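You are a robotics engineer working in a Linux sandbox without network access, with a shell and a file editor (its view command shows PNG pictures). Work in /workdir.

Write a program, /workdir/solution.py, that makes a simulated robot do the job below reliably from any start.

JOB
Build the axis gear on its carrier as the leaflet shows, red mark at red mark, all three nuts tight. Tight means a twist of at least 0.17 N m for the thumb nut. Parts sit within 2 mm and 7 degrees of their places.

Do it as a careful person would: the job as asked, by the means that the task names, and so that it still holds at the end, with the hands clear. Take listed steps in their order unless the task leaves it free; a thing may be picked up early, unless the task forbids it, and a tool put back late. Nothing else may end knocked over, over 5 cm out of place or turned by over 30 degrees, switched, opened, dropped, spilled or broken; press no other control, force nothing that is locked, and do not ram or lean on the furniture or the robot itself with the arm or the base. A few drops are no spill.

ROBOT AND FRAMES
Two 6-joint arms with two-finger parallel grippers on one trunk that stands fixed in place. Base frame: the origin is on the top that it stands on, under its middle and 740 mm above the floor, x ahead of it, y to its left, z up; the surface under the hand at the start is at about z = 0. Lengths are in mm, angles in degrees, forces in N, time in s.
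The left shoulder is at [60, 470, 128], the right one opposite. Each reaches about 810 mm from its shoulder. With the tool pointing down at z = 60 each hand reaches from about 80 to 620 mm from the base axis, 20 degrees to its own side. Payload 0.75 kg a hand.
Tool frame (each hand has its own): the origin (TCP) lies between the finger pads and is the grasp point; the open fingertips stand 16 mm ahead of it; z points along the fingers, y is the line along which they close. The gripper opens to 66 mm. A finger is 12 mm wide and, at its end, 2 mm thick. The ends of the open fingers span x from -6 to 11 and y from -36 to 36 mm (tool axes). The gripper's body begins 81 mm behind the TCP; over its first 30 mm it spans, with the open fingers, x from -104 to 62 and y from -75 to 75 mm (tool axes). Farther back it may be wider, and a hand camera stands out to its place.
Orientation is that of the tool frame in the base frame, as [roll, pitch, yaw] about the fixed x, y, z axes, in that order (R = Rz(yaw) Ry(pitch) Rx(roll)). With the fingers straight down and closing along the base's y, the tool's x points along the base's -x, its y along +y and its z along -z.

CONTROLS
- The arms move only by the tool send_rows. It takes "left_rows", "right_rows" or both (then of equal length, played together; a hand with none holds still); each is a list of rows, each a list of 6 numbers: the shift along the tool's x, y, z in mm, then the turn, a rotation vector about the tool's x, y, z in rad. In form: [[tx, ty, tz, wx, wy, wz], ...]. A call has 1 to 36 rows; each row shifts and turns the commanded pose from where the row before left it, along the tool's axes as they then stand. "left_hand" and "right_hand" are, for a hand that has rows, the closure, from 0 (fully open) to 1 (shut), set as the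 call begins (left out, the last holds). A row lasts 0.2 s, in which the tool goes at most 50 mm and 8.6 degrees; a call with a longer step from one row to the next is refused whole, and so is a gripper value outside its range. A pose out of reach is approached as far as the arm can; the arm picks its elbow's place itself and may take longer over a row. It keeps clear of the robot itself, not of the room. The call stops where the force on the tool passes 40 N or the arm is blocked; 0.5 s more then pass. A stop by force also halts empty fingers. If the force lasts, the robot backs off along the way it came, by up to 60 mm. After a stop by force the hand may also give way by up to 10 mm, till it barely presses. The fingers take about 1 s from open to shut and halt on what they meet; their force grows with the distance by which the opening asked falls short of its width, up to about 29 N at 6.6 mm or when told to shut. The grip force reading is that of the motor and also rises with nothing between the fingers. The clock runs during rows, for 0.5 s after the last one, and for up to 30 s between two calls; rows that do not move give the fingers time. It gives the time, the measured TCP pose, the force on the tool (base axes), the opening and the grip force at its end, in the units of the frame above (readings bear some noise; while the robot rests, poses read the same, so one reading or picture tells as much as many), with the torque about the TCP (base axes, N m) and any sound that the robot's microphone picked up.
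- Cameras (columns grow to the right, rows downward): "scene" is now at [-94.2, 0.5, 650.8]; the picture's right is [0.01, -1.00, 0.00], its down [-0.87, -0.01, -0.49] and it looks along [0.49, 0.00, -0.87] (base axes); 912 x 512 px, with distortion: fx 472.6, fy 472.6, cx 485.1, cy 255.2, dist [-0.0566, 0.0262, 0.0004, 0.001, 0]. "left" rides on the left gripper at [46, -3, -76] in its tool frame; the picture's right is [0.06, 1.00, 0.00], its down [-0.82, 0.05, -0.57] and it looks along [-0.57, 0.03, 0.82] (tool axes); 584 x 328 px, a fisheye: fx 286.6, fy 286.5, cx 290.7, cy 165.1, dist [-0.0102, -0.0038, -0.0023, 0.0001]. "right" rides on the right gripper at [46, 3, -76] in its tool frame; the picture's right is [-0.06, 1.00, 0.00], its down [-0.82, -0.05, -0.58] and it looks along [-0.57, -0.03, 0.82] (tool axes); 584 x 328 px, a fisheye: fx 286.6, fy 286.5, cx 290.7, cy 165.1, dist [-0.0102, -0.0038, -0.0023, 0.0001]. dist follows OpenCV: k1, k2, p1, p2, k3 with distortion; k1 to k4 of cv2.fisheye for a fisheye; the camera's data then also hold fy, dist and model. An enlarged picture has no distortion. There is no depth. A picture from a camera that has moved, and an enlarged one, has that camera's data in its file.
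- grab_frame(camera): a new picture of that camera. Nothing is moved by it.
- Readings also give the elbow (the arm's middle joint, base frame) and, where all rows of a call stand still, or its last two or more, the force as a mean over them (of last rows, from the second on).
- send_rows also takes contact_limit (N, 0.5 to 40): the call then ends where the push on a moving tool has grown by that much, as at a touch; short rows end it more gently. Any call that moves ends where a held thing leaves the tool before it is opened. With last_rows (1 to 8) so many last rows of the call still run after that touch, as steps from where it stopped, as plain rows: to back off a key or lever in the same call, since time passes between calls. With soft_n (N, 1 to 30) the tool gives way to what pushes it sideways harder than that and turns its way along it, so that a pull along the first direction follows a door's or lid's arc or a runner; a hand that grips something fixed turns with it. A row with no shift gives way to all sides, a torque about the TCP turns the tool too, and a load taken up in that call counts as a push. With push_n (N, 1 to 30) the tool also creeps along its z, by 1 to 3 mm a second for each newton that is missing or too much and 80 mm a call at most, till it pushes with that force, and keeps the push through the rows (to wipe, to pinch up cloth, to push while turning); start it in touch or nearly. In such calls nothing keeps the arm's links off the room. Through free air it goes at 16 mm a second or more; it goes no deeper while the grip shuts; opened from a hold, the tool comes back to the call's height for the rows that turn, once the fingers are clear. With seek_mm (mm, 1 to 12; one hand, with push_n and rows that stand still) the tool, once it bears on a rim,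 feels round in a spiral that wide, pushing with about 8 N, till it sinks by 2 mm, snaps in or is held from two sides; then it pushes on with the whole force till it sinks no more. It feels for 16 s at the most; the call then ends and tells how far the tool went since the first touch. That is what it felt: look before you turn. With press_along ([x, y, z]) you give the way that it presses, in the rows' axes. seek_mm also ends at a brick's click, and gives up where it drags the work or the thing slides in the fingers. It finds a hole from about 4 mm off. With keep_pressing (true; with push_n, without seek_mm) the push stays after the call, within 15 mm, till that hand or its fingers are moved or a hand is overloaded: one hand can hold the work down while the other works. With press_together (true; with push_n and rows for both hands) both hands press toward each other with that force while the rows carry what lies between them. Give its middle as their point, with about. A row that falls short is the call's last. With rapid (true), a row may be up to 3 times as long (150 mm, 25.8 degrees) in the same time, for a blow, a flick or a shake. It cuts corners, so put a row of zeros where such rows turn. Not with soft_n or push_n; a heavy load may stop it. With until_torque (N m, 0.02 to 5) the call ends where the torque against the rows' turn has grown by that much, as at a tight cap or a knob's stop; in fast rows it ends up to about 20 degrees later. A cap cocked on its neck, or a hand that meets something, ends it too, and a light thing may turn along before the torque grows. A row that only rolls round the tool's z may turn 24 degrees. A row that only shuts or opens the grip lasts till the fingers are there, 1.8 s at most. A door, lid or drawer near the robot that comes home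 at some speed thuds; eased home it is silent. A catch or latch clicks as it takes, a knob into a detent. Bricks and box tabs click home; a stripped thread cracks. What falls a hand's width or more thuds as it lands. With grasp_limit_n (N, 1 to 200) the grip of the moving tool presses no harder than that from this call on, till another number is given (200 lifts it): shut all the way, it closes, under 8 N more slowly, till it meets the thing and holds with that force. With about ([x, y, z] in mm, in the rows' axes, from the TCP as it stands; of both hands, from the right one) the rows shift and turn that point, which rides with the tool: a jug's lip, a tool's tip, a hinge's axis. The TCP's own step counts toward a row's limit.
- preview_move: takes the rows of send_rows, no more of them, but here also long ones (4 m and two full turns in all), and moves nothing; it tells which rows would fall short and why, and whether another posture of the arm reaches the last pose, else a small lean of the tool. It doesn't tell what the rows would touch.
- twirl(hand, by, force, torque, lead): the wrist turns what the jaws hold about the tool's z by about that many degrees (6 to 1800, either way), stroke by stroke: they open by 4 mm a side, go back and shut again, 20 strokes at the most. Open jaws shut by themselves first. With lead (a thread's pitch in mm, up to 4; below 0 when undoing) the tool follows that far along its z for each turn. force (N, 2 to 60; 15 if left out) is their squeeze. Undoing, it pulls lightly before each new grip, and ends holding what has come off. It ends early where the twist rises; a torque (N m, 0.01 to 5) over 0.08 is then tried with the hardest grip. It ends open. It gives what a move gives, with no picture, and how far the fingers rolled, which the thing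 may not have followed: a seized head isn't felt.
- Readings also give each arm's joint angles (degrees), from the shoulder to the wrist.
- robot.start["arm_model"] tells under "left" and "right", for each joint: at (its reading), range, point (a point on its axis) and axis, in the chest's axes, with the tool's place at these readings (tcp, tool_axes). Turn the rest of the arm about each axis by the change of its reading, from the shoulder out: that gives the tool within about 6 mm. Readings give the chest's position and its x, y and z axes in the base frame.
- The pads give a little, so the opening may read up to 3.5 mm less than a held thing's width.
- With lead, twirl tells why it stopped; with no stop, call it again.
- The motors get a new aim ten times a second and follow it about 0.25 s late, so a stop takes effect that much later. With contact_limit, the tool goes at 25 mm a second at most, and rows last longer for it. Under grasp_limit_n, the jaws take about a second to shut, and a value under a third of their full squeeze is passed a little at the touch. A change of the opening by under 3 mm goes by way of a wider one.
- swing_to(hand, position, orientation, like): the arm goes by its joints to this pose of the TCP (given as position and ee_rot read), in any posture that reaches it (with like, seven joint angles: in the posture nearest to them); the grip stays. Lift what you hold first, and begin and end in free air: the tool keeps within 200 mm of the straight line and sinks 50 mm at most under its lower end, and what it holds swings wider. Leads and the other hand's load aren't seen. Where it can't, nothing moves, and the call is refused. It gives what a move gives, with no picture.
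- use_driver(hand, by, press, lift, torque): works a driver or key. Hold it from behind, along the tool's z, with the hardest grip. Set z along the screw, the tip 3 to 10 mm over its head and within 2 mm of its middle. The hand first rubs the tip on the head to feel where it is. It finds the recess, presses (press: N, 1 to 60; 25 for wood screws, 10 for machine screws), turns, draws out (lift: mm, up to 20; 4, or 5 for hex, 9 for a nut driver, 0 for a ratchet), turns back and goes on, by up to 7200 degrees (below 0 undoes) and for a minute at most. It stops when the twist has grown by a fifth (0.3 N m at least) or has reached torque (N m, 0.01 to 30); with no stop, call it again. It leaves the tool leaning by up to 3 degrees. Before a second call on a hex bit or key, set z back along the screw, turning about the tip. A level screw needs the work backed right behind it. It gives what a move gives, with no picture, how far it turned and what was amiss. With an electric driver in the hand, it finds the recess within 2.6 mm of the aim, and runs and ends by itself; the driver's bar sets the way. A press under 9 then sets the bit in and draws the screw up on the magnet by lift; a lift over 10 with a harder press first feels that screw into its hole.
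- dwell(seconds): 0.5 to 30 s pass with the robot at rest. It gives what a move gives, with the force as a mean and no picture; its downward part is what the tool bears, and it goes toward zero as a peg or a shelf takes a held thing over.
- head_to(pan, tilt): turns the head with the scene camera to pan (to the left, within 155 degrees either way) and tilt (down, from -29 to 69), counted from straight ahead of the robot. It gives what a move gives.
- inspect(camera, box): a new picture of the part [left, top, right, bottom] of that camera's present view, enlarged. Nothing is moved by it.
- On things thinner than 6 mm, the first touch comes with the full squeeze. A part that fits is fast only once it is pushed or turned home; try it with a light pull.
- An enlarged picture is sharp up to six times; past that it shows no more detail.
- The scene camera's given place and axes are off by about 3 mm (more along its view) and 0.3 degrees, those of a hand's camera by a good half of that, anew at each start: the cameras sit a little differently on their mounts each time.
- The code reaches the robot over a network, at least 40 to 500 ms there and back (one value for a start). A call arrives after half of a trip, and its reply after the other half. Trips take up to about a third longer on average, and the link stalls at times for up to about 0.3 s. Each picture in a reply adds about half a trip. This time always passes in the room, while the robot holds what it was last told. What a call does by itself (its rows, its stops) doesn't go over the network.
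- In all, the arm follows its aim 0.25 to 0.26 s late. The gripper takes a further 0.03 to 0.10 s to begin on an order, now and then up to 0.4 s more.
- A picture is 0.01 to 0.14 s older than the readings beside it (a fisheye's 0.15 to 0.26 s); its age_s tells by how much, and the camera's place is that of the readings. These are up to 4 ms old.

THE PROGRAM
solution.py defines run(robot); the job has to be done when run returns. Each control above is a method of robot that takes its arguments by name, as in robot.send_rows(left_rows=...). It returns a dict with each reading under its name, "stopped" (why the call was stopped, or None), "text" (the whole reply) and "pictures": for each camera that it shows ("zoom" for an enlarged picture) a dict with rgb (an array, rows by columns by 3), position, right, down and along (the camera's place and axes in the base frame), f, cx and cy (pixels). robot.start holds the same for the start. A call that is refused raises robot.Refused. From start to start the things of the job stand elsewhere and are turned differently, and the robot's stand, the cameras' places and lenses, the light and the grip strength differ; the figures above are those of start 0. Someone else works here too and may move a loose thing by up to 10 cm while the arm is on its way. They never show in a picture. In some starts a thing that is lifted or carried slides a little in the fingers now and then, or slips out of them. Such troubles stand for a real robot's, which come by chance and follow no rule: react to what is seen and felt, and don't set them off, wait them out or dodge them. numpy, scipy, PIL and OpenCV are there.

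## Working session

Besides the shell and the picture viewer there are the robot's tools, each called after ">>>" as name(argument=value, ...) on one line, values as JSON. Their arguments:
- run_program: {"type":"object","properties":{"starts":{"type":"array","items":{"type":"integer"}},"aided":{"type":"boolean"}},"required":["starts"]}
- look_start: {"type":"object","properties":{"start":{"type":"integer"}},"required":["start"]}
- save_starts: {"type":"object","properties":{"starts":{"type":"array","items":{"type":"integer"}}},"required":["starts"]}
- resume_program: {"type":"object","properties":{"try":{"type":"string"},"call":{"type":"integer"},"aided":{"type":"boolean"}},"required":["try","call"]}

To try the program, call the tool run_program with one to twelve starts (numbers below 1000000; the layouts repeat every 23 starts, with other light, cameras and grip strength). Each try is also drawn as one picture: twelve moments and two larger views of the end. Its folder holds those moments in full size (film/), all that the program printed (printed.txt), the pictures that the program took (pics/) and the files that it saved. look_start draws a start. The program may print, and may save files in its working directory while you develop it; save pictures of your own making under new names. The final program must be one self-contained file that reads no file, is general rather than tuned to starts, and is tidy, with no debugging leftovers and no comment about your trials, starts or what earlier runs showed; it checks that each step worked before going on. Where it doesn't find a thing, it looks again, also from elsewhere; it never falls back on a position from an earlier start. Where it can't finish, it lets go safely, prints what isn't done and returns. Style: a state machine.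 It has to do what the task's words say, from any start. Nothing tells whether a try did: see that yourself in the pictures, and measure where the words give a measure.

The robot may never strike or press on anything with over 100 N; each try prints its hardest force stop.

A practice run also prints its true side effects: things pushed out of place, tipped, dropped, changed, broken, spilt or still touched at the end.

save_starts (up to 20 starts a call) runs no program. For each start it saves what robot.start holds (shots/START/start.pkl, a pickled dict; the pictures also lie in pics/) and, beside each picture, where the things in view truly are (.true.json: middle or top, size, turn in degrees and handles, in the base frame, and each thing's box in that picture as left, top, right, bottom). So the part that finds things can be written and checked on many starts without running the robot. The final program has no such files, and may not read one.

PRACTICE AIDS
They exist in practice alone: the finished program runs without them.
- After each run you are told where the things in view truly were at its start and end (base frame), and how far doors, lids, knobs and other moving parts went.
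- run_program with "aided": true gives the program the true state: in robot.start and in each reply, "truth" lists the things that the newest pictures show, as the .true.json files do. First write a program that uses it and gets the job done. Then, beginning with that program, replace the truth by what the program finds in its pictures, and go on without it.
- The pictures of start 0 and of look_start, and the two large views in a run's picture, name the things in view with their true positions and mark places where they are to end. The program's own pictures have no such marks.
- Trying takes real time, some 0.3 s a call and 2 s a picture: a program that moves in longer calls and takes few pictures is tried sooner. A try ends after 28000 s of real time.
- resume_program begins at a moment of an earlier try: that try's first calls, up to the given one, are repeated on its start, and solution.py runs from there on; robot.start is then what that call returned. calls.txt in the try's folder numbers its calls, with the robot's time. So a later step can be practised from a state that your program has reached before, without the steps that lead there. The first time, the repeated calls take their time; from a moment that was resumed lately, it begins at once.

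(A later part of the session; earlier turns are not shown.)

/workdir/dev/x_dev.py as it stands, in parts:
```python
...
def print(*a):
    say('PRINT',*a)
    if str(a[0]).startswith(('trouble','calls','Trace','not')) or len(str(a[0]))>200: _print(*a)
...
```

```bash
cd /workdir/dev; cat mk.py x_dev.py build.py sm.py ckl.py dbg.py x_exp4.py x_exp2.py t20.py t22.py
```

```text
"""python mk.py [RUN[_START] CALL] [--stop EXPR] [--at STATE] [--x file]: dev build, optionally resuming a checkpoint"""
import sys,glob,re,argparse,build
ap=argparse.ArgumentParser(); ap.add_argument('run',nargs='?'); ap.add_argument('call',nargs='?',type=int); ap.add_argument('--stop'); ap.add_argument('--at'); ap.add_argument('--x'); a=ap.parse_args()
s=build.source(); open('/workdir/dev/lib.py','w').write(s)
job=s[s.index('    # states'):]; job=job[:job.index('\ndef run(')] if '\ndef run(' in job else job
states=sorted(set(re.findall(r'def (\w+)\(self\):',job))&set(re.findall(r'self\.(\w+)\b(?![(.\[])',s)+['begin']))
ck=None
if a.run:
    r=a.run.split('_'); d=sorted(glob.glob('/workdir/runs/%03d_start%s'%(int(r[0]),r[1] if len(r)>1 else '*')))[0]
    ck=sorted(glob.glob(d+'/ck/%04d_*.pkl'%a.call),key=lambda f:__import__('os').path.getmtime(f))[0]; print(ck)
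s+='\n\nSTATES=%r\nRESUME=%r\nAT=%r\n'%(states,ck,a.at)+('STOP=lambda job,name: %s\n'%a.stop if a.stop else '')
if a.x: s+=open('/workdir/dev/'+a.x).read()
s+=open('/workdir/dev/x_dev.py').read()
open('/workdir/solution.py','w').write(s); compile(s,'s','exec'); print(states)
# ---- dev harness: logs, checkpoints
import pickle,time,os,sys,json,traceback,zlib,io
np.set_printoptions(suppress=True,linewidth=200,precision=2)
LOG=[]; OUT=open('trace.txt','w'); CTX={}
_print=print
def print(*a):
    say('PRINT',*a)
    if str(a[0]).startswith(('trouble','calls','Trace','not')) or len(str(a[0]))>200: _print(*a)
def say(*a): _print('[%d %.0f]'%(CTX['robot'].n,CTX['robot'].t),*a,file=OUT,flush=True)
class Spy:
    def __init__(s,r,n): s.r=r; s.n=n; s.start=r.start; s.Refused=r.Refused; s.t=0
    def __getattr__(s,k):
        def f(**a):
            s.n+=1; rep=getattr(s.r,k)(**a); s.t=rep.get('t',s.t) or s.t
            odd=[x for x in a if x in('push_n','seek_mm','contact_limit')]
            if k not in('dwell','send_rows','inspect','grab_frame','swing_to','head_to') or rep['stopped'] or odd or any(w in rep['text'] for w in('ound','short','reach')): say('  TEXT',k,rep['stopped'],'|',brief(rep['text']))
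            return rep
        return f
def brief(t): return ' / '.join(l for l in t.splitlines() if not l.startswith(('t:','left_','right_','chest','head pan')))[:600]
def keep(tag,view,**k):
    os.makedirs('v',exist_ok=True); name='v/%04d_%s.jpg'%(len(LOG),tag.replace(' ','_')); cv2.imwrite(name,view.rgb[:,:,::-1],[cv2.IMWRITE_JPEG_QUALITY,97,cv2.IMWRITE_JPEG_SAMPLING_FACTOR,cv2.IMWRITE_JPEG_SAMPLING_FACTOR_444])
    view.entry=dict(tag=tag,file=name,call=CTX['robot'].n,fits=[],covered=cv2.imencode('.png',view.covered)[1],pic=dict(f=view.focal[0],fy=view.focal[1],cx=view.centre[0],cy=view.centre[1],model=view.model,dist=view.dist,position=view.T[:3,3],right=view.T[:3,0],down=view.T[:3,1],along=view.T[:3,2]),**k)
    LOG.append(view.entry)
KINDS={k.name:k for k in list(globals().values()) if isinstance(k,Kind)}; SHN={id(k.shape):n for n,k in KINDS.items()}
def wrapm(cls,name,after):
    old=getattr(cls,name)
    def new(self,*a,**k):
        r=old(self,*a,**k); after(self,r,*a,**k); return r
    new.__name__=name; setattr(cls,name,new)
def _look(self,v,*a,**k): keep(CTX.get('state','')+'_'+CTX.get('kind',''),v,tool=self.pose,q=self.q,width=self.width,side=self.side); say('  look',len(LOG)-1)
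wrapm(Arm,'look',_look)
def _fit(self,r,views,bodies,start,spread,others=(),*a,**k):
    e=getattr(views[0],'entry',None)
    if e is not None:
        e['fits'].append(dict(bodies=[(SHN.get(id(s)),T) for s,T in bodies],others=[(SHN.get(id(s)),T) for s,T in others],start=start,T=self.T,share=self.share,spread=spread))
        if not CTX.get('mute'): say('    fit',SHN.get(id(bodies[0][0])),'share %.2f n %d'%(self.share,self.count),step_between(start,self.T))
wrapm(Fit,'__init__',_fit)
def _miss(self,r,p): say('  miss',r,'dq',self.q-self.aim,'F',np.array(self.reply[self.side+'_contact_force']))
wrapm(Arm,'miss',_miss)
wrapm(Arm,'grip',lambda self,r,o,**k:say('  grip',o,'->',self.width,self.reply[self.side+'_grip_force']))
class P(pickle.Pickler):
    def persistent_id(s,o): return 'robot' if isinstance(o,Spy) else ('kind',o.name) if isinstance(o,Kind) else None
    def reducer_override(s,o):
        if type(o).__name__ in CLASSES and not isinstance(o,type): return (dict,([('__cls__',type(o).__name__)],),None,None,iter(o.__dict__.items()))
        return NotImplemented
def _fs(self,T): say('  SEAT',self.kind.name,step_between(self.plan.goal,T[0]) if T else None)
wrapm(Job,'find_at_seat',_fs)
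def _sv(self,r,room,whole,tiles):
    for v in [whole]+tiles: keep('survey',v)
wrapm(Survey,'__init__',_sv)
wrapm(Survey,'find_parts',lambda self,r,w:say('  FOUND',' | '.join('%s %.0f %.0f %.0f s%.2f'%(t.kind.name,*t.place,t.score) for t in self.room.loose),'|| rest',' '.join('%s %.2f'%(t.kind.name,t.score) for t in sorted(r,key=lambda t:-t.score) if not any(map(t.clashes,self.room.loose)))[:150]))
CLASSES=('Job','Arm','Room','Thing','Plan','Grip')
def revive(o,memo):
    if id(o) in memo: return memo[id(o)]
    if isinstance(o,dict) and '__cls__' in o:
        x=memo[id(o)]=object.__new__(globals()[o['__cls__']]); x.__dict__.update({k:revive(v,memo) for k,v in o.items() if k!='__cls__'}); return x
    if type(o) is list: x=memo[id(o)]=[]; x.extend(revive(v,memo) for v in o); return x
    if type(o) is tuple: return tuple(revive(v,memo) for v in o)
    return o
def load_job(path,spy):
    class U(pickle.Unpickler):
        def persistent_load(s,p): return spy if p=='robot' else KINDS[p[1]]
    raw=U(io.BytesIO(zlib.decompress(open(path,'rb').read()))).load(); d=dict(raw); d['job']=revive(raw['job'],{}); return d
def checkpoint(job,name):
    os.makedirs('ck',exist_ok=True)
    for a in job.arms:
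        a.reply={k:v for k,v in a.reply.items() if k!='pictures'}; a.lens=dict(a.lens,rgb=np.zeros_like(a.lens['rgb']))
    b=io.BytesIO(); P(b).dump(dict(job=job,state=name,n=job.robot.n)); open('ck/%04d_%s.pkl'%(job.robot.n,name),'wb').write(zlib.compress(b.getvalue(),1))
def enter(job,name):
    CTX['state']=name; CTX['kind']=job.steps[0][0].name if job.steps else ''
    p=job.plan
    say('==',name,CTX['kind'],*( (p.arm.side,'lean',p.grip.lean,'cost %.1f'%p.cost,'relay %s'%p.rest.place if p.rest else '',p.part.kind.name,p.part.place) if name=='approach' else ()))
    checkpoint(job,name); pickle.dump(LOG,open('log.pkl','wb'))
    if CTX.get('stop') and CTX['stop'](job,name): raise SystemExit
def instrument(names):
    for n in names:
        def mk(n,old):
            def new(self,*a): enter(self,n); return old(self,*a)
            new.__name__=n; return new
        setattr(Job,n,mk(n,getattr(Job,n)))
import inspect as _i
instrument(STATES)
def run(robot):
    spy=CTX['robot']=Spy(robot,0); CTX['stop']=globals().get('STOP'); t0=time.time()
    try:
        if RESUME:
            d=load_job(RESUME,spy); job=d['job']; spy.n=d['n']; state=getattr(job,globals().get('AT') or d['state'])
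            for k,v in Job.__dict__.get('DEFAULTS',{}).items(): job.__dict__.setdefault(k,v)
            if 'PATCH' in globals(): PATCH(job)
        else:
            job=Job(spy); state=job.begin
            if 'PATCH0' in globals(): PATCH0(job)
        job.run(state)
    except SystemExit: pass
    except Exception: say(traceback.format_exc()); print(traceback.format_exc()[-400:])
    pickle.dump(LOG,open('log.pkl','wb')); print('calls',spy.n,'real %.0f s'%(time.time()-t0),'left',len(job.steps))

_bf=best_fit
def best_fit(view,kind,poses,*a):
    CTX['mute']=1; f=_bf(view,kind,poses,*a); CTX['mute']=0; e=getattr(view,'entry',None)
    if e is not None:
        F=e['fits'][-4:]; n=[x for x in F if x['bodies'][0][0]==kind.name and x['T'] is not f.T]; e['fits']=[x for x in e['fits'] if not any(x is y for y in n)]; e['fits'][-1]['start']=poses[0]
        say('    best',kind.name,'share %.2f n %d'%(f.share,f.count),step_between(poses[0],f.T),'rivals',' '.join('%.2f@%.0f'%(x['share'],norm(x['T'][:3,3]-f.T[:3,3])) for x in n if norm(x['T'][:3,3]-f.T[:3,3])>.7))
    return f

_follow=Arm.follow
def follow(arm,path,*a,**k):
    ok=_follow(arm,path,*a,**k)
    if CTX.get('state') in('tighten','screw'): say('   ','turn' if arm.closure==1 else 'back','pos',arm.pose[:3,3],'d',arm.pose[:3,3]-arm.pose_at(path[-1])[:3,3],'q6 %.1f/%.1f'%(arm.q[5],path[-1][5]),'w',arm.width,'Fz',arm.push,'Tz',arm.reply[arm.side+'_torque'][2])
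    return ok
Arm.follow=follow
wrapm(Job,'over_the_stud',lambda self,r:say('  STUD',r,(inv(self.seen)@self.arm.pose@self.held)[:3,3]-self.steps[0][1]))
_rel=Job.release
def release(self):
    if self.kind is NUT: say('TWISTS',np.array(self.twists))
    return _rel(self)
Job.release=release
import glob,sys
def source(): return '\n\n'.join(open(f).read() for f in sorted(glob.glob('/workdir/src/*.py')))
if __name__=='__main__':
    s=source(); open('/workdir/dev/lib.py','w').write(s)
    for f in sys.argv[1:]: s+='\n\n'+open('/workdir/dev/'+f).read()
    open('/workdir/solution.py','w').write(s); compile(s,'s','exec'); print(len(s.splitlines()),'lines')
"""python sm.py RUN: one summary per start"""
import sys,glob,re
for d in sorted(glob.glob('/workdir/runs/%03d_start*'%int(sys.argv[1])),key=lambda d:int(d.split('start')[-1])):
    L=(open(d+'/trace.txt').read().splitlines() if __import__('os').path.exists(d+'/trace.txt') else ['none']) or ['none']; n=int(d.split('start')[-1]); print('--',n,'layout',n%23,L[-1][:90],'| twists',[l.split('TWISTS')[1].strip() for l in L if 'TWISTS' in l],'relays',sum('relay' in l for l in L))
    st=''
    for l in L:
        if '] ==' in l: st=l.split('==')[1][:40]
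        if 'PRINT trouble' in l or 'Traceback' in l or 'STUD False' in l or 'ound' in l and 'TEXT' in l: print('    ',l[:150],'<',st)
"""offline loader of checkpoints: from ckl import *; job=ck(run,start,call)"""
import glob,io,zlib,pickle,build
open('/workdir/dev/lib.py','w').write(build.source())
from dbg import *
class FakeRobot:
    Refused=KeyError; n=0
def _revive(o,memo):
    if id(o) in memo: return memo[id(o)]
    if isinstance(o,dict) and '__cls__' in o:
        x=memo[id(o)]=object.__new__(getattr(lib,o['__cls__'])); x.__dict__.update({k:_revive(v,memo) for k,v in o.items() if k!='__cls__'}); return x
    if type(o) is list: x=memo[id(o)]=[]; x.extend(_revive(v,memo) for v in o); return x
    if type(o) is tuple: return tuple(_revive(v,memo) for v in o)
    return o
def ck(run,start,call,state='*'):
    f=sorted(glob.glob(rundir(run,start)+'/ck/%04d_%s.pkl'%(call,state)))[0]
    class U(pickle.Unpickler):
        def persistent_load(s,p): return FakeRobot() if p=='robot' else KN[p[1]]
    raw=U(io.BytesIO(zlib.decompress(open(f,'rb').read()))).load(); return _revive(dict(raw)['job'],{})
import pickle,glob,json,numpy as np,cv2
from view import sheet,load
import lib; from lib import *
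np.set_printoptions(suppress=True,linewidth=200,precision=2)
def draw(view, bodies, T, others=(), zoom=1, img=None, colour=(0, 255, 0),gamma=1):
    if img is None:
        img = cv2.resize(view.rgb, None, fx=zoom, fy=zoom, interpolation=cv2.INTER_CUBIC)
        if gamma!=1: img=((img/255.)**gamma*255).astype(np.uint8)
    p, _ = view.visible_edges(bodies, T, others)
    for u in (view.project(carry(T, p)) + 0.5) * zoom - 0.5:
        cv2.circle(img, tuple(np.round(u * 16).astype(int)), 12, colour, -1, cv2.LINE_AA, 4)
    return img
def truth(k): return json.load(open(f'/workdir/shots/{k%23}/pics/000_scene.true.json'))['things']
def rundir(run,start=None): return sorted(glob.glob(f'/workdir/runs/{run:03d}_start{"*" if start is None else start}'))[0]
def log(run,start=None):
    d=rundir(run,start); L=pickle.load(open(d+'/log.pkl','rb'))
    for i,l in enumerate(L): l['dir']=d; l['i']=i
    return L
def vw(l):
    v=View(dict(l['pic'],rgb=cv2.imread(l['dir']+'/'+l['file'])[:,:,::-1])); v.covered=cv2.imdecode(l['covered'],0); return v
def shade(v,img=None):
    img=(v.rgb if img is None else img).copy(); m=cv2.resize(v.covered,img.shape[1::-1])
    cv2.drawContours(img,cv2.findContours(m,cv2.RETR_LIST,cv2.CHAIN_APPROX_SIMPLE)[0],-1,(255,0,255),1); return img
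def scatter(x,y,c,title,yr=None,w=330,h=280):
    im=np.full((h,w,3),255,np.uint8); x=np.array(x,float); y=np.array(y,float); x0,x1=x.min(),x.max()+1e-9; y0,y1=yr or (y.min(),y.max())
    P=lambda a,b:(int(35+(a-x0)/(x1-x0)*(w-45)),int(h-20-(b-y0)/(y1-y0)*(h-40)))
    for g in np.linspace(y0,y1,11): cv2.line(im,P(x0,g),P(x1,g),(215,)*3); cv2.putText(im,'%.1f'%g,(0,P(0,g)[1]+4),0,.38,(0,0,0))
    for a,b,k in zip(x,y,c): cv2.circle(im,P(a,b),2,k,-1)
    cv2.putText(im,'%s  x %.2f..%.2f'%(title,x0,x1),(35,12),0,.42,(0,0,0)); return im
KN={x.name:x for x in vars(lib).values() if isinstance(x,Kind)}
def named(L): return [(KN[n].shape,T) for n,T in L if n]
def show(run,start,ids,cols=3,w=500,fits=True,gamma=1):
    L=log(run,start); ims=[]
    for i in ids:
        v=vw(L[i]); img=shade(v); img=((img/255.)**gamma*255).astype(np.uint8)
        for f,c in zip(L[i]['fits'][-3:] if fits else [],[(0,255,0),(255,255,0),(0,255,255)]): img=draw(v,named(f['bodies']),f['T'],named(f['others']),img=img,colour=c)
        cv2.putText(img,'%d %s'%(i,L[i]['tag']),(5,20),0,.7,(255,255,255),2); ims.append(img)
    sheet(ims,cols,w)
def show2(items,cols=3,w=560,gamma=.8,last=2,start=False):
    ims=[]
    for run,st,ids in items:
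        L=log(run,st)
        for i in ids:
            v=vw(L[i]); img=shade(v); img=((img/255.)**gamma*255).astype(np.uint8)
            for f in L[i]['fits'][-last:] if last else []:
                base=f['bodies'][0][0]=='base'; img=draw(v,named(f['bodies']),f['T'],named(f['others']),img=img,colour=(0,255,255) if base else (0,255,0))
                if start and not base: img=draw(v,named(f['bodies']),f['start'],named(f['others']),img=img,colour=(255,0,0))
            cv2.putText(img,'%d/%d %s'%(st,i,L[i]['tag']),(5,20),0,.7,(255,255,255),2); ims.append(img)
    sheet(ims,cols,w)
def PATCH0(job):
    job.steps=[s for s in STEPS if s[0] in (SLEEVE,COVER,NUT)]
    sv=Survey.find_parts; Survey.find_parts=lambda s,w:sv(s,[k for k,_ in STEPS if k not in (SLEEVE,COVER,NUT)]+w)
    rel=Job.release; did=[]
    def release(self):
        if self.kind is NUT: say('TWISTS',np.array(self.twists),'idle',np.array(self.idle_twists))
        if len(self.steps)<=2 and self.twists and len(self.steps) not in did:
            CTX['state']='tighten'; arm=self.arm; did.append(len(self.steps))
            try:
                if len(self.steps)==2:
                    self.strokes=0; self.take_new_grip()
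                    for roll in np.arange(10,71,10)-STROKE: say('FORWARD',roll+STROKE,'%.2f'%self.wind(roll,5.1))
                    self.take_new_grip(); arm.go(arm.stroke(carry(arm.pose_at(arm.aim),PIVOT),-60,23.0,hop=12),False)
                    for roll in -60-np.arange(3,46,3): self.wind(roll,5.1); say('REVERSE',roll+60,arm.twist,'q6 %.1f'%arm.q[5])
                    for roll in -105+np.arange(4,73,4): self.wind(roll,5.1); say('AGAIN',roll+60,arm.twist,'q6 %.1f'%arm.q[5])
                else:
                    for thr in (0.17,0.21,0.25,0.3):
                        self.strokes=0; self.take_new_grip(); t=self.wind(42-STROKE,6.1,until_torque=thr); say('LADDER',thr,'fired' if not arm.on_track else 'not','%.2f'%t)
                        if arm.on_track: break
            except Trouble as e: say('EXP',e)
        return rel(self)
    release.__name__='release'; Job.release=release
import os
START=int(os.getcwd().split('start')[-1])
def rep(arm,tag): say('   ',tag,'pos',arm.pose[:3,3],'q6 %.1f/%.1f'%(arm.q[5],arm.aim[5]),'w',arm.width,'F',np.array(arm.reply[arm.side+'_contact_force']),'Tq',np.array(arm.reply[arm.side+'_torque']))
def PATCH0(job):
    job.steps=[s for s in STEPS if s[0] in (SLEEVE,COVER,NUT)]
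    sv=Survey.find_parts; Survey.find_parts=lambda s,w:sv(s,[k for k,_ in STEPS if k not in (SLEEVE,COVER,NUT)]+w)
    rel=Job.release
    def release(self):
        if len(self.steps)==1 and self.tight:
            arm=self.arm; arm.take(self.robot.dwell(seconds=0.5)); rep(arm,'dwell')
            for j in range(10):
                arm.follow(arm.stroke(arm.pose_at(arm.aim),arm.sign*arm.aim[5]+(1.5 if j<6 else 20),3.0)); rep(arm,'more')
        return rel(self)
    release.__name__='release'; Job.release=release
    if START in (2,5):
        old=Job.bring; done=set()
        def bring(self):
            if self.kind in ((SLEEVE,) if START==2 else (NUT,)) and self.kind not in done:
                done.add(self.kind); arm=self.arm; T=raised(arm.pose_at(arm.aim),70)
                arm.go(arm.path([T],20.0)); arm.open_to(40); d=unit((self.room.base.place-T[:3,3])*[1,1,0])
                arm.follow(arm.path([frame(d*40)@T],20.0)); arm.grip(0); say('dropped',self.kind.name); raise Trouble('injected drop')
            return old(self)
        bring.__name__='bring'; Job.bring=bring
from dbg import *
import sys,time,os
def pics(run,start,first):
    d=rundir(run,start); out=[]
    for k in range(first,first+13):
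        f=glob.glob(d+'/pics/%03d_*.png'%k)[0]; j=json.load(open(f[:-3]+'json')); j['rgb']=cv2.imread(f)[:,:,::-1]; out.append(View(j))
    return out
def rep(room,found): print('  ',' | '.join('%s %.0f %.0f s%.2f'%(t.kind.name,*t.place[:2],t.score) for t in room.loose if t.kind in FALLEN or t.kind is NUT or t.score<.6),'n',len(room.loose),'|| rest',' '.join('%s %.0f %.0f %.2f'%(t.kind.name,*t.place[:2],t.score) for t in sorted(found,key=lambda t:-t.score) if not any(map(t.clashes,room.loose)))[:200])
W=[k for k,_ in STEPS]
for a in sys.argv[1:]:
    room=Room(); t=time.time()
    if a=='x': V=pics(15,4,128)
    elif a[0]=='d': V=[vw(l) for l in log(15,int(a[1:])) if l['tag'].startswith('after')][:13]
    else: V=[View(p) for p in pickle.load(open(f'/workdir/runs/009_start{a}/pics.pkl','rb'))]
    S=Survey(room,V[0],V[1:]); f=S.find_parts(W); S.find_strangers(); print(a,'%.0fs'%(time.time()-t)); rep(room,f)
    pickle.dump(([(t.kind.name,t.T) for t in [room.base]],[(t.kind.name,t.T) for t in room.fixtures],[(t.kind.name,t.T) for t in room.loose],room.strangers),open(f'/tmp/room_{a}.pkl','wb'))
from dbg import *
import sys,time
class R:
    start=pickle.load(open('/workdir/shots/0/start.pkl','rb')); Refused=KeyError
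def load_room(a):
    b,f,l,s=pickle.load(open(f'/tmp/room_{a}.pkl','rb')); room=Room(); mk=lambda L:[Thing(KN[n],T) for n,T in L]
    room.base=mk(b)[0]; room.fixtures=mk(f); room.loose=mk(l); room.strangers=s; return room
if __name__=='__main__':
  for a in sys.argv[1:]:
    job=Job(R()); job.room=room=load_room(a); print('start',a,'base',room.base.place)
    for arm in job.arms: arm.wall=620 if arm.side=='right' else 900; arm.aim=arm.solve(parking(arm))
    n=0
    while job.steps and n<40:
        n+=1; t=time.time()
        try: job.choose()
        except Trouble as e: print('  TROUBLE',e); job.steps.pop(0); continue
        p=job.plan; t1=time.time()-t; arm=p.arm; msg=''
        try:
            g=job.grasp_pose(); rise=free_rise(g,hand_points(p.grip.opening),room.posts(),p.grip.depth+16); r1=route(arm,arm.pose_at(arm.aim),raised(g,rise),hand_points(p.grip.opening),room.posts())
            job.held=inv(p.grip.T); job.seen=room.base.T; arm.width=p.grip.width; arm.closure=1
            goal=p.goal@p.grip.T if p.rest else job.tool_for(ENTRY[job.kind]); rise2=free_rise(goal,job.outside(arm),room.posts(p.part),20)
            r2=route(arm,raised(g,12),raised(goal,rise2),job.outside(arm),room.posts(p.part)); arm.aim=arm.solve(r2[-1]); msg='rise %d %d'%(rise,rise2)
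        except Trouble as e: msg='ROUTE '+str(e)
        job.held=None
        if p.rest or p.cost>12 or 'ROUTE' in msg or t1>3 or p.part.kind in FALLEN: print('  %-18s %s %-5s lean %3d cost %.1f t %.1f+%.1f'%(p.part.kind.name,p.part.place,arm.side,p.grip.lean,p.cost,t1,time.time()-t-t1),'-> %s %s'%(p.rest.kind.name,p.rest.place) if p.rest else '',msg)
        if p.rest: room.loose=[p.rest if x is p.part else x for x in room.loose]
        else: room.loose.remove(p.part); p.part.T=upright(p.goal); room.built.append(p.part); job.steps.pop(0)
```

```bash
cd /workdir; ls runs/019_start109 runs/019_start109/film 2>/dev/null | head -40; cd dev; python sm.py 19; grep -n "== screw" ../runs/019_start109/trace.txt | head; 
```

```text
runs/019_start109:
calls.txt
ck
film
film.png
log.pkl
pics
printed.txt
solution.py
trace.txt
v

runs/019_start109/film:
00_0s.png
01_43s.png
02_78s.png
03_131s.png
04_179s.png
05_313s.png
06_439s.png
07_641s.png
08_751s.png
09_882s.png
10_1030s.png
11_1240s.png
-- 100 layout 8 [527 1076] PRINT calls 527 real 2101 s left 0 | twists ['[0.27]', '[0.28]', '[0.35]'] relays 2
-- 101 layout 9 [19 7]     fit lying pin share 0.26 n 520 [ 0.22  0.24  0.   -0.    0.    1.11] | twists [] relays 0
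-- 102 layout 10 [19 7]     fit blue disc share 0.90 n 470 [ 0.72  0.09 -0.05 -0.    0.01 -1.11] | twists [] relays 0
-- 103 layout 11 [19 7]     fit pin share 0.79 n 438 [-0.36  0.24  0.    0.01  0.01 -0.  ] | twists [] relays 0
-- 104 layout 12 [19 8]     fit blue disc share 0.86 n 1383 [-0.24  0.32 -0.36 -0.03  0.11  1.54] | twists [] relays 0
-- 105 layout 13 [19 7]     fit black cam share 0.22 n 386 [-0.64  0.75 -0.   -0.    0.    2.69] | twists [] relays 0
-- 106 layout 14 [19 7]     fit ring share 0.80 n 1687 [ 0.   -0.01 -0.05 -0.01  0.03  0.8 ] | twists [] relays 0
-- 107 layout 15 [19 8]     fit pin share 0.77 n 876 [0.17 0.38 0.   0.01 0.01 0.  ] | twists [] relays 0
-- 108 layout 16 [629 1516] PRINT calls 629 real 2536 s left 0 | twists ['[0.26]', '[0.23]', '[]', '[0.17 0.19 0.21]'] relays 2
     [72 136] PRINT trouble: the ring sits badly <  check ring
     [97 196] PRINT trouble: the left arm was stopped: stopped in row 9 (left hand): the held thing left the tool; the commanded pose is now the measured o <  bring gold cam
     [118 247] PRINT trouble: the gold cam is not where it was <  approach gold cam left lean -10 cost 2.
     [158 341] PRINT trouble: the left arm was stopped: stopped in row 11 (left hand): the held thing left the tool; the commanded pose is now the measured <  bring blue disc
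     [598 1452] PRINT trouble: the thumb nut is not between the fingers <  tighten thumb nut
     [602 1457] PRINT trouble: the thumb nut sits badly <  check thumb nut
-- 109 layout 17 [547 1239] PRINT calls 547 real 2263 s left 0 | twists ['[0.32]', '[0.29]', '[0.23]'] relays 2
     [92 168] PRINT trouble: the left arm was stopped: stopped in row 9 (left hand): the held thing left the tool; the commanded pose is now the measured o <  bring blue disc
     [383 784] PRINT trouble: the thumb nut is not where it was <  approach thumb nut left lean 0 cost 2.0
-- 110 layout 18 [19 8]     fit ring share 0.21 n 1803 [-0.58 -0.44 -0.08 -0.01 -0.   -1.39] | twists [] relays 0
-- 111 layout 19 [493 1172] PRINT calls 493 real 2136 s left 0 | twists ['[0.23]', '[0.27]', '[0.25]'] relays 3
636:[413 840] == screw thumb nut
709:[464 989] == screw thumb nut
730:[480 1032] == screw thumb nut
787:[519 1141] == screw thumb nut
```

View /workdir/runs/019_start109/film.png

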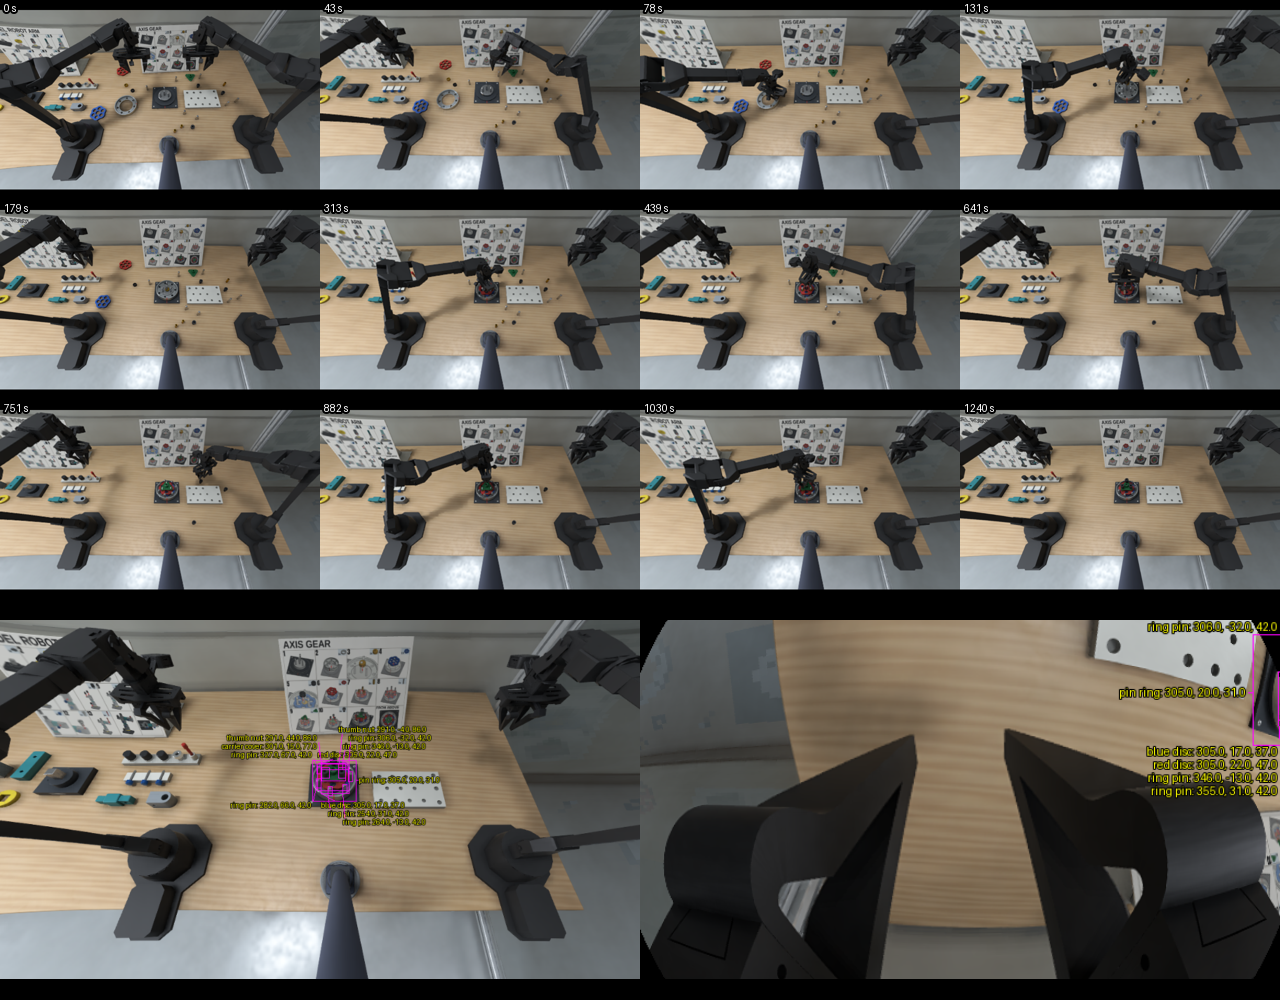

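```bash
cd /workdir; sed -n '700,770p' runs/019_start109/trace.txt | cut -c1-230
```

```text
[459 982]   miss [-0.58  0.8   0.68] dq [-0.05  0.09 -0.28  0.14  0.56  0.03] F [ 1.  -1.4  2.6]
[461 983]   look 126
[461 983]     best thumb nut share 0.54 n 111 [-0.16 -0.4  -0.14  0.05 -0.01  0.  ] rivals 0.28@15 0.31@13 0.34@9
[461 983]     fit base share 0.35 n 1597 [-0.05 -0.08  0.05  0.03 -0.02  0.01]
[462 988]   miss [-0.68  0.26  0.34] dq [ 0.19 -0.04  0.01 -0.28  0.13  0.29] F [ 1.3 -2.9  9.9]
[464 989]   look 127
[464 989]     best thumb nut share 0.52 n 113 [-0.23  0.1  -0.36 -0.03  0.25  0.  ] rivals 0.33@9 0.34@7 0.27@15
[464 989]     fit base share 0.36 n 1570 [-0.03  0.41 -0.49  0.02  0.04 -0.44]
[464 989]   STUD True [-0.79 -0.15  6.7 ]
[464 989] == screw thumb nut
[465 994]     turn pos [285.16  46.98 112.58] d [ 0.09 -0.73  0.28] q6 -154.1/-155.0 w 20.5 Fz 6.7 Tz 0.1
[466 999]     back pos [289.79  47.79 110.26] d [ 0.71 -2.27 -2.96] q6 153.9/155.0 w 32.5 Fz -0.1 Tz -0.06
[466 999]   miss [ 0.63 -2.28 -2.97] dq [ 0.11  0.7  -0.57 -0.12  0.01 -1.07] F [ 1.2 -2.8 -0.1]
[467 1004]     turn pos [285.88  46.27 108.57] d [-0.33 -2.03 -3.57] q6 -153.0/-155.0 w 20.6 Fz 0.2 Tz 0.14
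[468 1009]     back pos [288.93  50.59 109.24] d [-0.15  0.53 -2.9 ] q6 155.2/155.0 w 32.6 Fz 1.3 Tz -0.08
[468 1009]   miss [-0.13  0.53 -2.92] dq [-0.04  0.18  0.28  0.05 -0.22  0.24] F [ 5.6 -8.5  1.3]
[469 1011]   TEXT send_rows stopped in row 7 (left hand): the torque grew by the amount asked; the commanded pose is now the measured one | left joints allow a turn about the tool's z of: [270.0, -70.0] / stopped in row 7 (left ha
[469 1011]     turn pos [292.12  48.59 109.58] d [ 5.92  0.29 -1.49] q6 97.6/-155.0 w 20.4 Fz 0.4 Tz -0.11
[469 1011] == tighten thumb nut
[470 1014]     back pos [291.83  49.63 119.76] d [-0.29  1.04 -5.82] q6 98.1/97.6 w 31.5 Fz -4.5 Tz 0.01
[472 1018]     back pos [290.61  50.69 112.09] d [1.54 0.63 1.02] q6 155.4/155.0 w 31.5 Fz 1.1 Tz -0.06
[472 1018]   miss [1.58 0.64 1.03] dq [-0.14 -0.16  0.06 -0.15 -0.13  0.41] F [ 3.5 -6.3  1.1]
[473 1020]     turn pos [288.72  49.88 110.38] d [-1.61 -0.13 -0.63] q6 138.1/137.0 w 20.5 Fz 0.3 Tz 0.09
[474 1022]     turn pos [290.21  49.41 110.37] d [-1.32 -0.15 -0.57] q6 120.3/119.0 w 20.5 Fz -2.4 Tz 0.15
[475 1023]     turn pos [291.31  48.58 110.38] d [-1.22 -0.18 -0.5 ] q6 102.2/101.0 w 20.5 Fz -1.0 Tz 0.13
[476 1025]     turn pos [292.3   47.38 110.3 ] d [-0.94 -0.31 -0.52] q6 84.5/83.0 w 20.5 Fz 0.2 Tz 0.11
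[477 1027]     turn pos [292.59  46.08 110.32] d [-0.99 -0.38 -0.44] q6 66.5/65.0 w 20.5 Fz -1.4 Tz 0.17
[478 1028]     turn pos [292.38  44.38 110.51] d [-1.15 -0.8  -0.18] q6 48.6/47.0 w 20.5 Fz -1.9 Tz 0.17
[479 1030]     turn pos [292.16  42.98 110.4 ] d [-0.93 -1.   -0.23] q6 30.4/29.0 w 20.5 Fz -2.0 Tz 0.16
[480 1032]     turn pos [291.35  41.6  110.19] d [-0.95 -1.39 -0.38] q6 12.4/11.0 w 20.5 Fz -1.9 Tz 0.12
[480 1032] == screw thumb nut
[481 1035]     turn pos [283.87  47.66 109.77] d [-2.39 -0.49 -0.22] q6 -153.6/-155.0 w 20.5 Fz 2.0 Tz 0.1
[482 1040]     back pos [288.81  49.21 111.46] d [-0.25 -0.85  1.47] q6 154.9/155.0 w 32.6 Fz -0.1 Tz -0.11
[482 1040]   miss [-0.26 -0.86  1.47] dq [ 0.07  0.03 -0.33  0.    0.25 -0.05] F [ 2.6 -5.9 -0.1]
[483 1044]     turn pos [284.28  47.67 109.57] d [-1.91 -0.63  0.65] q6 -153.4/-155.0 w 20.4 Fz 2.3 Tz 0.07
[484 1049]     back pos [287.82  50.39 106.93] d [-1.24  0.33 -1.98] q6 155.0/155.0 w 32.5 Fz 0.0 Tz -0.08
[484 1049]   miss [-1.24  0.33 -1.98] dq [ 0.06 -0.04  0.44  0.12 -0.32  0.03] F [ 5.  -7.7  0. ]
[485 1054]     turn pos [283.08  47.86 105.44] d [-3.09 -0.44 -2.4 ] q6 -153.3/-155.0 w 20.4 Fz 0.8 Tz 0.1
[486 1059]     back pos [289.11  50.38 106.15] d [ 0.07  0.31 -1.69] q6 155.4/155.0 w 31.4 Fz 1.1 Tz -0.06
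[486 1059]   miss [ 0.1   0.32 -1.7 ] dq [-0.    0.13  0.11 -0.06 -0.09  0.41] F [ 5.1 -7.6  1.1]
[487 1066]     turn pos [283.67  47.56 105.04] d [-2.5  -0.74 -1.72] q6 -153.4/-155.0 w 20.7 Fz 1.2 Tz 0.11
[488 1071]     back pos [288.41  49.99 105.25] d [-0.63 -0.07 -1.81] q6 154.7/155.0 w 31.7 Fz 0.6 Tz -0.03
[488 1071]   miss [-0.65 -0.07 -1.82] dq [ 0.05  0.16  0.1   0.05 -0.08 -0.27] F [ 4.  -7.8  0.6]
[489 1076]     turn pos [283.77  47.67 104.33] d [-2.39 -0.63 -1.64] q6 -153.5/-155.0 w 20.6 Fz 0.6 Tz 0.09
[490 1081]     back pos [290.12  50.18 106.46] d [ 1.08  0.12 -0.59] q6 154.9/155.0 w 31.7 Fz 0.0 Tz -0.06
[490 1081]   miss [ 1.08  0.12 -0.6 ] dq [-0.08  0.16 -0.15 -0.09  0.05 -0.07] F [ 5.  -8.5  0. ]
[491 1085]   TEXT send_rows stopped in row 9 (left hand): the torque grew by the amount asked; the commanded pose is now the measured one | left joints allow a turn about the tool's z of: [220.0, -120.0] / stopped in row 9 (left h
[491 1085]     turn pos [291.89  44.76 106.09] d [ 5.72 -3.54  0.11] q6 52.3/-155.0 w 20.8 Fz 1.5 Tz -0.24
[491 1085] == tighten thumb nut
[492 1088]     back pos [292.38  45.13 117.46] d [ 0.49  0.36 -4.63] q6 53.3/52.3 w 31.8 Fz -2.8 Tz 0.0
[494 1092]     back pos [289.72  50.28 105.16] d [ 0.68  0.22 -1.89] q6 155.0/155.0 w 31.8 Fz 0.3 Tz -0.07
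[494 1092]   miss [ 0.68  0.22 -1.9 ] dq [-0.08  0.11  0.19 -0.01 -0.3   0.02] F [ 5.5 -7.9  0.3]
[495 1094]     turn pos [288.81  49.98 105.26] d [-1.49 -0.03 -1.73] q6 138.8/137.0 w 20.8 Fz 0.1 Tz 0.39
[496 1096]     turn pos [291.55  52.27 105.26] d [ 0.06  2.71 -1.67] q6 120.7/119.0 w 20.5 Fz 0.0 Tz 0.27
[497 1098]     turn pos [295.75  53.18 105.29] d [ 3.26  4.41 -1.58] q6 102.7/101.0 w 19.9 Fz -2.8 Tz 0.35
[497 1098] TWISTS [0.29]
[497 1098] == release thumb nut
[498 1099]   grip 28.8 -> 28.9 0.0
[499 1101] == check thumb nut
[501 1102]   look 128
[501 1102]     fit base share 0.40 n 1438 [ 0.44 -0.9   0.09 -0.2  -0.04  0.17]
[501 1102]     best thumb nut share 0.65 n 164 [-0.6  -0.81 -0.14  0.    0.14 -0.  ] rivals 0.36@6
[501 1102]   SEAT thumb nut [-0.6  -0.81 -0.14  0.    0.14 -0.  ]
[501 1102] == choose thumb nut
[501 1102] == approach thumb nut right lean 0 cost 1.7  thumb nut [ 317.76 -359.4     0.  ]
[505 1110]   look 129
[505 1110]     best thumb nut share 0.58 n 164 [-1.13 -0.96 -1.79  0.01  0.03 -0.  ] rivals 
[505 1110] == grasp thumb nut
[506 1113]   miss [ 1.65 -0.71  4.03] dq [-0.34 -0.27 -0.68  0.14  1.1  -0.64] F [ 0.6 -0.2  2.8]
[507 1116]   miss [ 1.2  -0.58  2.32] dq [-0.05 -0.15 -0.4  -0.28  0.6   0.15] F [1.2 0.1 2.4]
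[508 1119]   miss [ 0.58 -0.7   1.7 ] dq [-0.19 -0.23 -0.14  0.02  0.32 -0.22] F [ 1.  -0.6  2.5]
```

```bash
cd /workdir; cat > dev/t32.py <<'EOF'
import glob,re,sys
for d in sorted(sum([glob.glob('/workdir/runs/%03d_start*/trace.txt'%int(a)) for a in sys.argv[1:]],[])):
    L=open(d).read().splitlines(); out=[]; s=''
    for l in L:
        if 'STUD' in l: 
            if s: out.append(s)
            s='thread %s: '%l.split()[-1].strip(']') if l.split()[-1]!=']' else 'thread %s: '%l.split()[-2]
        if not s: continue
        m=re.search(r'(turn|back) pos \[(.*?)\] d \[(.*?)\] q6 (\S+)/(\S+) w (\S+) Fz (\S+) Tz (\S+)',l)
        if m:
            dd=[float(x) for x in m[3].split()]
            if m[1]=='back': s+='(%.0f,%+.0f) '%((dd[0]**2+dd[1]**2)**.5,dd[2])
            else: s+='%s%.2f/%.0f '%('T' if abs(float(m[5]))>154 else 't',abs(float(m[8])),(dd[0]**2+dd[1]**2)**.5)
        if 'TEXT' in l: s+='STOP[%s] '%('torque' if 'torque grew' in l else 'left' if 'left the tool' in l else 'force')
        if '== tighten' in l: s+='| '
        if '== release' in l: out.append(s); s=''
    if out: print(d.split('/')[3]); [print('   ',o) for o in out]
EOF
python dev/t32.py 18 19
```

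```text
018_start1
    thread 7.08: T0.10/4 (2,-6) (1,+5) (1,+3) T0.13/1 (1,-2) T0.09/2 (2,-1) T0.12/1 (0,-1) T0.10/1 (2,-0) T0.10/2 (0,+0) T0.12/1 (0,-1) T0.23/1 | (0,-2) t0.32/2 t0.32/3 
    thread 7.49: T0.08/2 (2,-1) T0.08/1 (1,-1) T0.08/1 (0,+0) T0.08/1 (1,-0) T0.11/1 (0,+0) T0.13/1 (1,-1) T0.10/1 (1,-1) T0.26/1 | (1,-2) t0.37/2 (0,+3) (1,+3) (0,+5) (0,+3) t0.26/2 t0.30/2 t0.19/2 t0.28/2 t0.26/3 t0.34/3 t0.18/4 (2,-2) (2,+3) t0.23/1 t0.24/1 t0.28/1 t0.24/1 t0.29/1 t0.29/1 t0.34/1 t0.32/1 t0.29/1 t0.29/1 t0.22/1 t0.18/2 t0.24/2 t0.25/2 t0.31/2 t0.25/2 t0.29/2 t0.33/2 t0.29/2 t0.25/2 t0.19/2 t0.21/2 t0.27/2 t0.27/2 t0.31/2 t0.26/2 t0.23/2 t0.35/2 t0.34/2 t0.36/2 t0.27/2 t0.23/2 t0.25/2 
    thread 7.38: T0.09/1 (2,-2) (1,+1) T0.10/2 (1,-3) T0.10/2 (1,-2) T0.08/2 (1,+0) T0.13/1 (1,+1) T0.12/1 (1,-1) T0.14/1 (1,-1) STOP[torque] T0.18/5 | (1,-5) (1,-1) t0.19/2 t0.27/3 t0.22/5 t0.26/7 t0.28/9 (4,-1) (3,+2) (2,+2) t0.22/2 
018_start10
    thread 6.75: T0.09/0 (1,-9) (1,+2) T0.07/1 (1,-3) T0.13/0 (0,-1) T0.12/0 (1,-0) T0.11/1 (1,-1) T0.10/2 (1,+1) T0.10/0 (1,-2) STOP[torque] T0.21/5 | (0,-4) (1,+2) t0.31/1 t0.35/2 
    thread 6.76: T0.10/1 (1,-7) (1,+0) T0.10/1 (2,-3) T0.06/1 (0,-2) T0.10/1 (0,-2) T0.10/1 (1,-1) T0.12/1 (0,-0) T0.12/1 (1,-1) T0.31/1 | (0,-0) t0.41/2 (2,+0) t0.26/3 t0.40/4 t0.21/6 t0.33/7 t0.27/9 t0.11/10 STOP[left] t0.08/17 (0,-5) (6,+12) (1,+11) (0,+7) (1,+6) (2,+4) t0.34/2 t0.32/2 t0.29/2 t0.35/1 t0.42/1 t0.42/1 t0.35/1 t0.31/1 t0.30/1 t0.27/1 t0.23/1 t0.21/1 t0.20/1 t0.18/1 t0.15/1 t0.19/1 t0.21/1 t0.23/1 t0.26/1 t0.29/1 t0.29/1 t0.33/1 t0.40/1 t0.34/1 t0.34/1 t0.34/1 t0.30/1 t0.38/1 t0.40/1 t0.40/1 t0.32/1 t0.29/1 t0.23/1 
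    thread 6.86: T0.07/1 (2,-4) (1,+2) T0.11/1 (1,-2) T0.10/1 (0,-3) (0,+2) T0.12/1 (1,+0) T0.10/1 (1,-0) T0.08/1 (1,-1) T0.10/1 (0,+0) T0.27/0 | (2,+1) t0.36/2 (2,+3) STOP[torque] t0.23/2 (1,-5) (2,+8) (2,+6) (1,+5) (1,+3) t0.33/1 
018_start4
    thread 6.5: T0.11/1 (2,-4) (0,+4) (0,+3) T0.12/1 (0,-2) T0.10/1 (1,-2) T0.11/2 (0,-2) T0.16/1 (0,-1) T0.15/1 (1,-1) T0.10/1 (1,+0) T0.30/1 | (0,+1) t0.26/3 t0.31/4 
    thread 7.77: T0.09/1 (3,-2) (1,+4) (0,+2) T0.14/2 (0,-0) T0.08/2 (1,-1) T0.11/2 (0,-1) T0.10/2 (1,-1) T0.05/2 (0,-1) T0.12/1 (1,-0) T0.25/1 | (1,-1) t0.36/2 t0.21/4 t0.20/7 t0.32/8 t0.30/11 (2,+0) t0.27/2 t0.38/2 t0.31/3 t0.22/5 t0.32/6 t0.35/8 t0.25/10 (1,+3) (3,+5) t0.23/2 t0.24/2 t0.33/1 t0.34/2 t0.32/1 t0.36/1 t0.31/1 t0.22/1 t0.24/1 t0.20/1 t0.18/1 t0.18/1 t0.13/1 t0.14/1 t0.11/1 t0.17/1 t0.22/1 t0.23/1 t0.20/1 t0.27/1 t0.28/2 t0.26/2 t0.30/2 t0.33/2 t0.36/2 t0.26/2 t0.32/2 t0.32/2 t0.38/3 t0.37/3 t0.34/3 t0.28/3 t0.27/3 
    thread 6.7: T0.10/1 (1,-9) (1,+1) T0.08/1 (1,-1) T0.09/1 (1,-1) T0.08/1 (0,-1) T0.09/1 (1,-1) T0.09/1 (1,-1) T0.07/1 (1,-1) T0.25/1 | (1,-0) t0.21/2 t0.27/4 t0.33/5 (4,+0) (3,+3) (1,-1) STOP[torque] t0.22/4 (1,-1) (1,+4) (2,+6) (0,+6) (0,+9) t0.06/4 
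018_start6
    thread 6.43: T0.13/1 (2,-2) T0.10/1 (0,-4) (1,+3) (1,+2) T0.08/0 (1,-0) T0.08/1 (0,-2) T0.09/1 (1,-3) T0.09/1 (1,+0) T0.05/0 (1,-1) T0.30/1 | (0,+0) t0.29/1 t0.38/3 
    thread 6.33: T0.10/1 (2,-4) (1,+3) (2,+0) T0.12/2 (1,-1) T0.06/0 (1,-3) (1,+2) T0.07/1 (0,-0) T0.06/1 (0,-2) T0.07/1 (1,-3) T0.11/0 (0,-2) T0.36/15 | (1,+1) t0.38/2 (1,+5) (1,+5) (1,+4) (0,+6) t0.36/2 t0.42/1 t0.40/1 t0.28/1 t0.42/1 t0.37/1 t0.45/1 (0,-1) (4,-0) t0.26/2 t0.41/2 t0.40/3 t0.49/2 t0.32/2 t0.35/2 t0.34/2 t0.31/2 t0.27/2 t0.27/2 t0.24/2 t0.17/2 t0.19/2 t0.14/2 t0.16/2 t0.19/2 t0.18/2 t0.22/2 t0.23/2 t0.21/1 t0.29/1 t0.39/2 t0.43/1 t0.42/1 t0.45/1 t0.39/1 t0.41/1 t0.37/1 t0.46/1 t0.45/1 t0.43/1 t0.37/2 t0.33/2 
    thread 6.87: T0.08/0 (2,-2) (1,+3) (1,+4) (1,+3) T0.10/1 (2,-4) (1,-1) T0.10/1 (1,-3) T0.10/3 (1,-3) (1,+2) T0.08/2 (1,-1) STOP[torque] T0.11/5 | (1,-4) (3,+4) (2,+3) (2,+1) t0.10/0 t0.13/0 t0.10/0 t0.11/0 t0.12/0 t0.11/0 T0.10/1 (1,-6) (1,+4) (1,+3) (1,-0) STOP[torque] T0.10/8 | (1,-5) (0,-2) t0.08/1 t0.16/1 t0.16/1 t0.14/0 t0.16/0 t0.17/0 T0.14/1 (1,-2) STOP[left] T0.07/25 | (2,-6) (8,+11) (2,+2) t0.38/2 (1,-3) STOP[torque] t0.41/3 (1,-4) (1,+1) t0.39/2 
019_start100
    thread 8.12: T0.09/4 (1,-6) (0,-3) T0.09/2 (1,+0) T0.09/2 (1,-1) T0.09/1 (1,+2) T0.08/1 (0,-1) T0.08/2 (1,+0) T0.08/2 (1,-1) STOP[torque] T0.31/7 | (0,-4) (3,-1) t0.36/2 t0.33/4 t0.30/7 
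    thread 6.94: T0.12/2 (3,-1) T0.10/2 (1,-2) T0.08/2 (1,-0) T0.11/2 (1,-2) T0.10/2 (0,-0) T0.11/2 (1,-1) T0.08/1 (1,-2) T0.30/1 | (0,-1) t0.37/2 t0.26/5 t0.32/8 
    thread 6.09: T0.08/1 (1,-5) (0,-1) T0.06/0 (1,-2) T0.12/1 (1,+1) T0.12/0 (0,-0) T0.06/0 (1,+1) T0.12/1 (1,-0) T0.08/0 (0,-0) T0.33/1 | (0,+0) t0.36/1 t0.44/3 t0.44/6 
019_start108
    thread 7.2: T0.05/2 (2,-9) (1,-0) T0.06/3 (1,-0) T0.12/3 (1,-0) T0.05/4 (2,+2) T0.10/4 (0,+0) T0.12/3 (1,-0) T0.07/3 (1,+1) STOP[torque] T0.29/6 | (0,+0) (0,-2) t0.34/3 t0.22/2 t0.25/3 
    thread 6.98: T0.09/1 (3,-2) T0.10/3 (1,-1) T0.06/3 (1,+1) T0.11/3 (1,+0) T0.08/4 (1,+2) T0.09/3 (1,-2) T0.08/4 (2,-1) T0.28/3 | (0,-0) t0.32/3 t0.24/2 t0.30/4 
    thread 6.55: T0.09/1 (1,-8) (1,-1) T0.06/1 (0,+0) T0.07/0 (0,-0) T0.05/0 (2,-1) T0.12/2 (1,+0) T0.05/1 (0,+3) T0.07/0 (0,-1) T0.25/1 | (1,-1) t0.29/3 t0.31/5 t0.06/17 
019_start109
    thread 6.31: T0.13/2 (2,-8) (0,+0) T0.09/2 (1,-0) T0.11/3 (0,+0) T0.05/2 (0,+1) T0.12/3 (0,+1) T0.07/3 (0,-0) T0.09/3 (1,+2) STOP[torque] T0.23/7 | (1,-3) (2,-1) t0.41/2 t0.22/2 t0.27/5 
    thread 6.7: T0.10/1 (2,-3) T0.14/2 (1,-3) STOP[torque] T0.11/6 | (1,-6) (2,+1) t0.09/2 t0.15/1 t0.13/1 t0.11/1 t0.17/1 t0.17/1 t0.16/1 t0.12/2 T0.10/2 (1,+1) T0.07/2 (1,-2) T0.10/3 (0,-2) T0.11/3 (1,-2) T0.09/2 (1,-1) STOP[torque] T0.24/7 | (1,-5) (1,-2) t0.39/1 t0.27/3 t0.35/5 
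    thread 6.84: T0.10/1 (1,-9) (1,+0) T0.10/1 (1,-1) T0.09/1 (1,-0) T0.05/1 (1,-0) T0.07/1 (1,+1) T0.06/2 (1,+1) T0.06/1 (1,-0) STOP[force] T0.06/19 | (1,-2) (4,-5) (1,-3) t0.32/1 t0.31/3 t0.11/5 
019_start111
    thread 5.97: T0.12/1 (2,-5) (1,-1) T0.09/1 (1,-2) T0.11/1 (1,-2) T0.12/1 (1,+1) T0.09/1 (1,-2) T0.12/1 (1,-1) T0.11/0 (1,-2) T0.28/0 | (1,-2) t0.21/2 t0.25/3 t0.34/5 t0.22/8 
    thread 7.01: T0.11/0 (2,-3) T0.10/2 (1,-2) T0.08/1 (1,-1) T0.06/1 (1,-1) T0.11/1 (1,-1) T0.06/1 (0,-1) T0.12/1 (1,-2) STOP[torque] T0.17/4 | (1,-4) (2,+3) (1,+2) t0.38/3 t0.18/3 t0.32/2 
    thread 6.64: T0.13/2 (2,-6) (1,+2) T0.10/1 (1,-0) T0.12/1 (1,-0) T0.12/0 (1,+0) T0.10/0 (1,-1) T0.12/0 (1,-1) T0.11/1 (1,-2) STOP[torque] T0.24/5 | (1,-4) (3,-1) t0.35/2 t0.36/4 t0.32/6 
```

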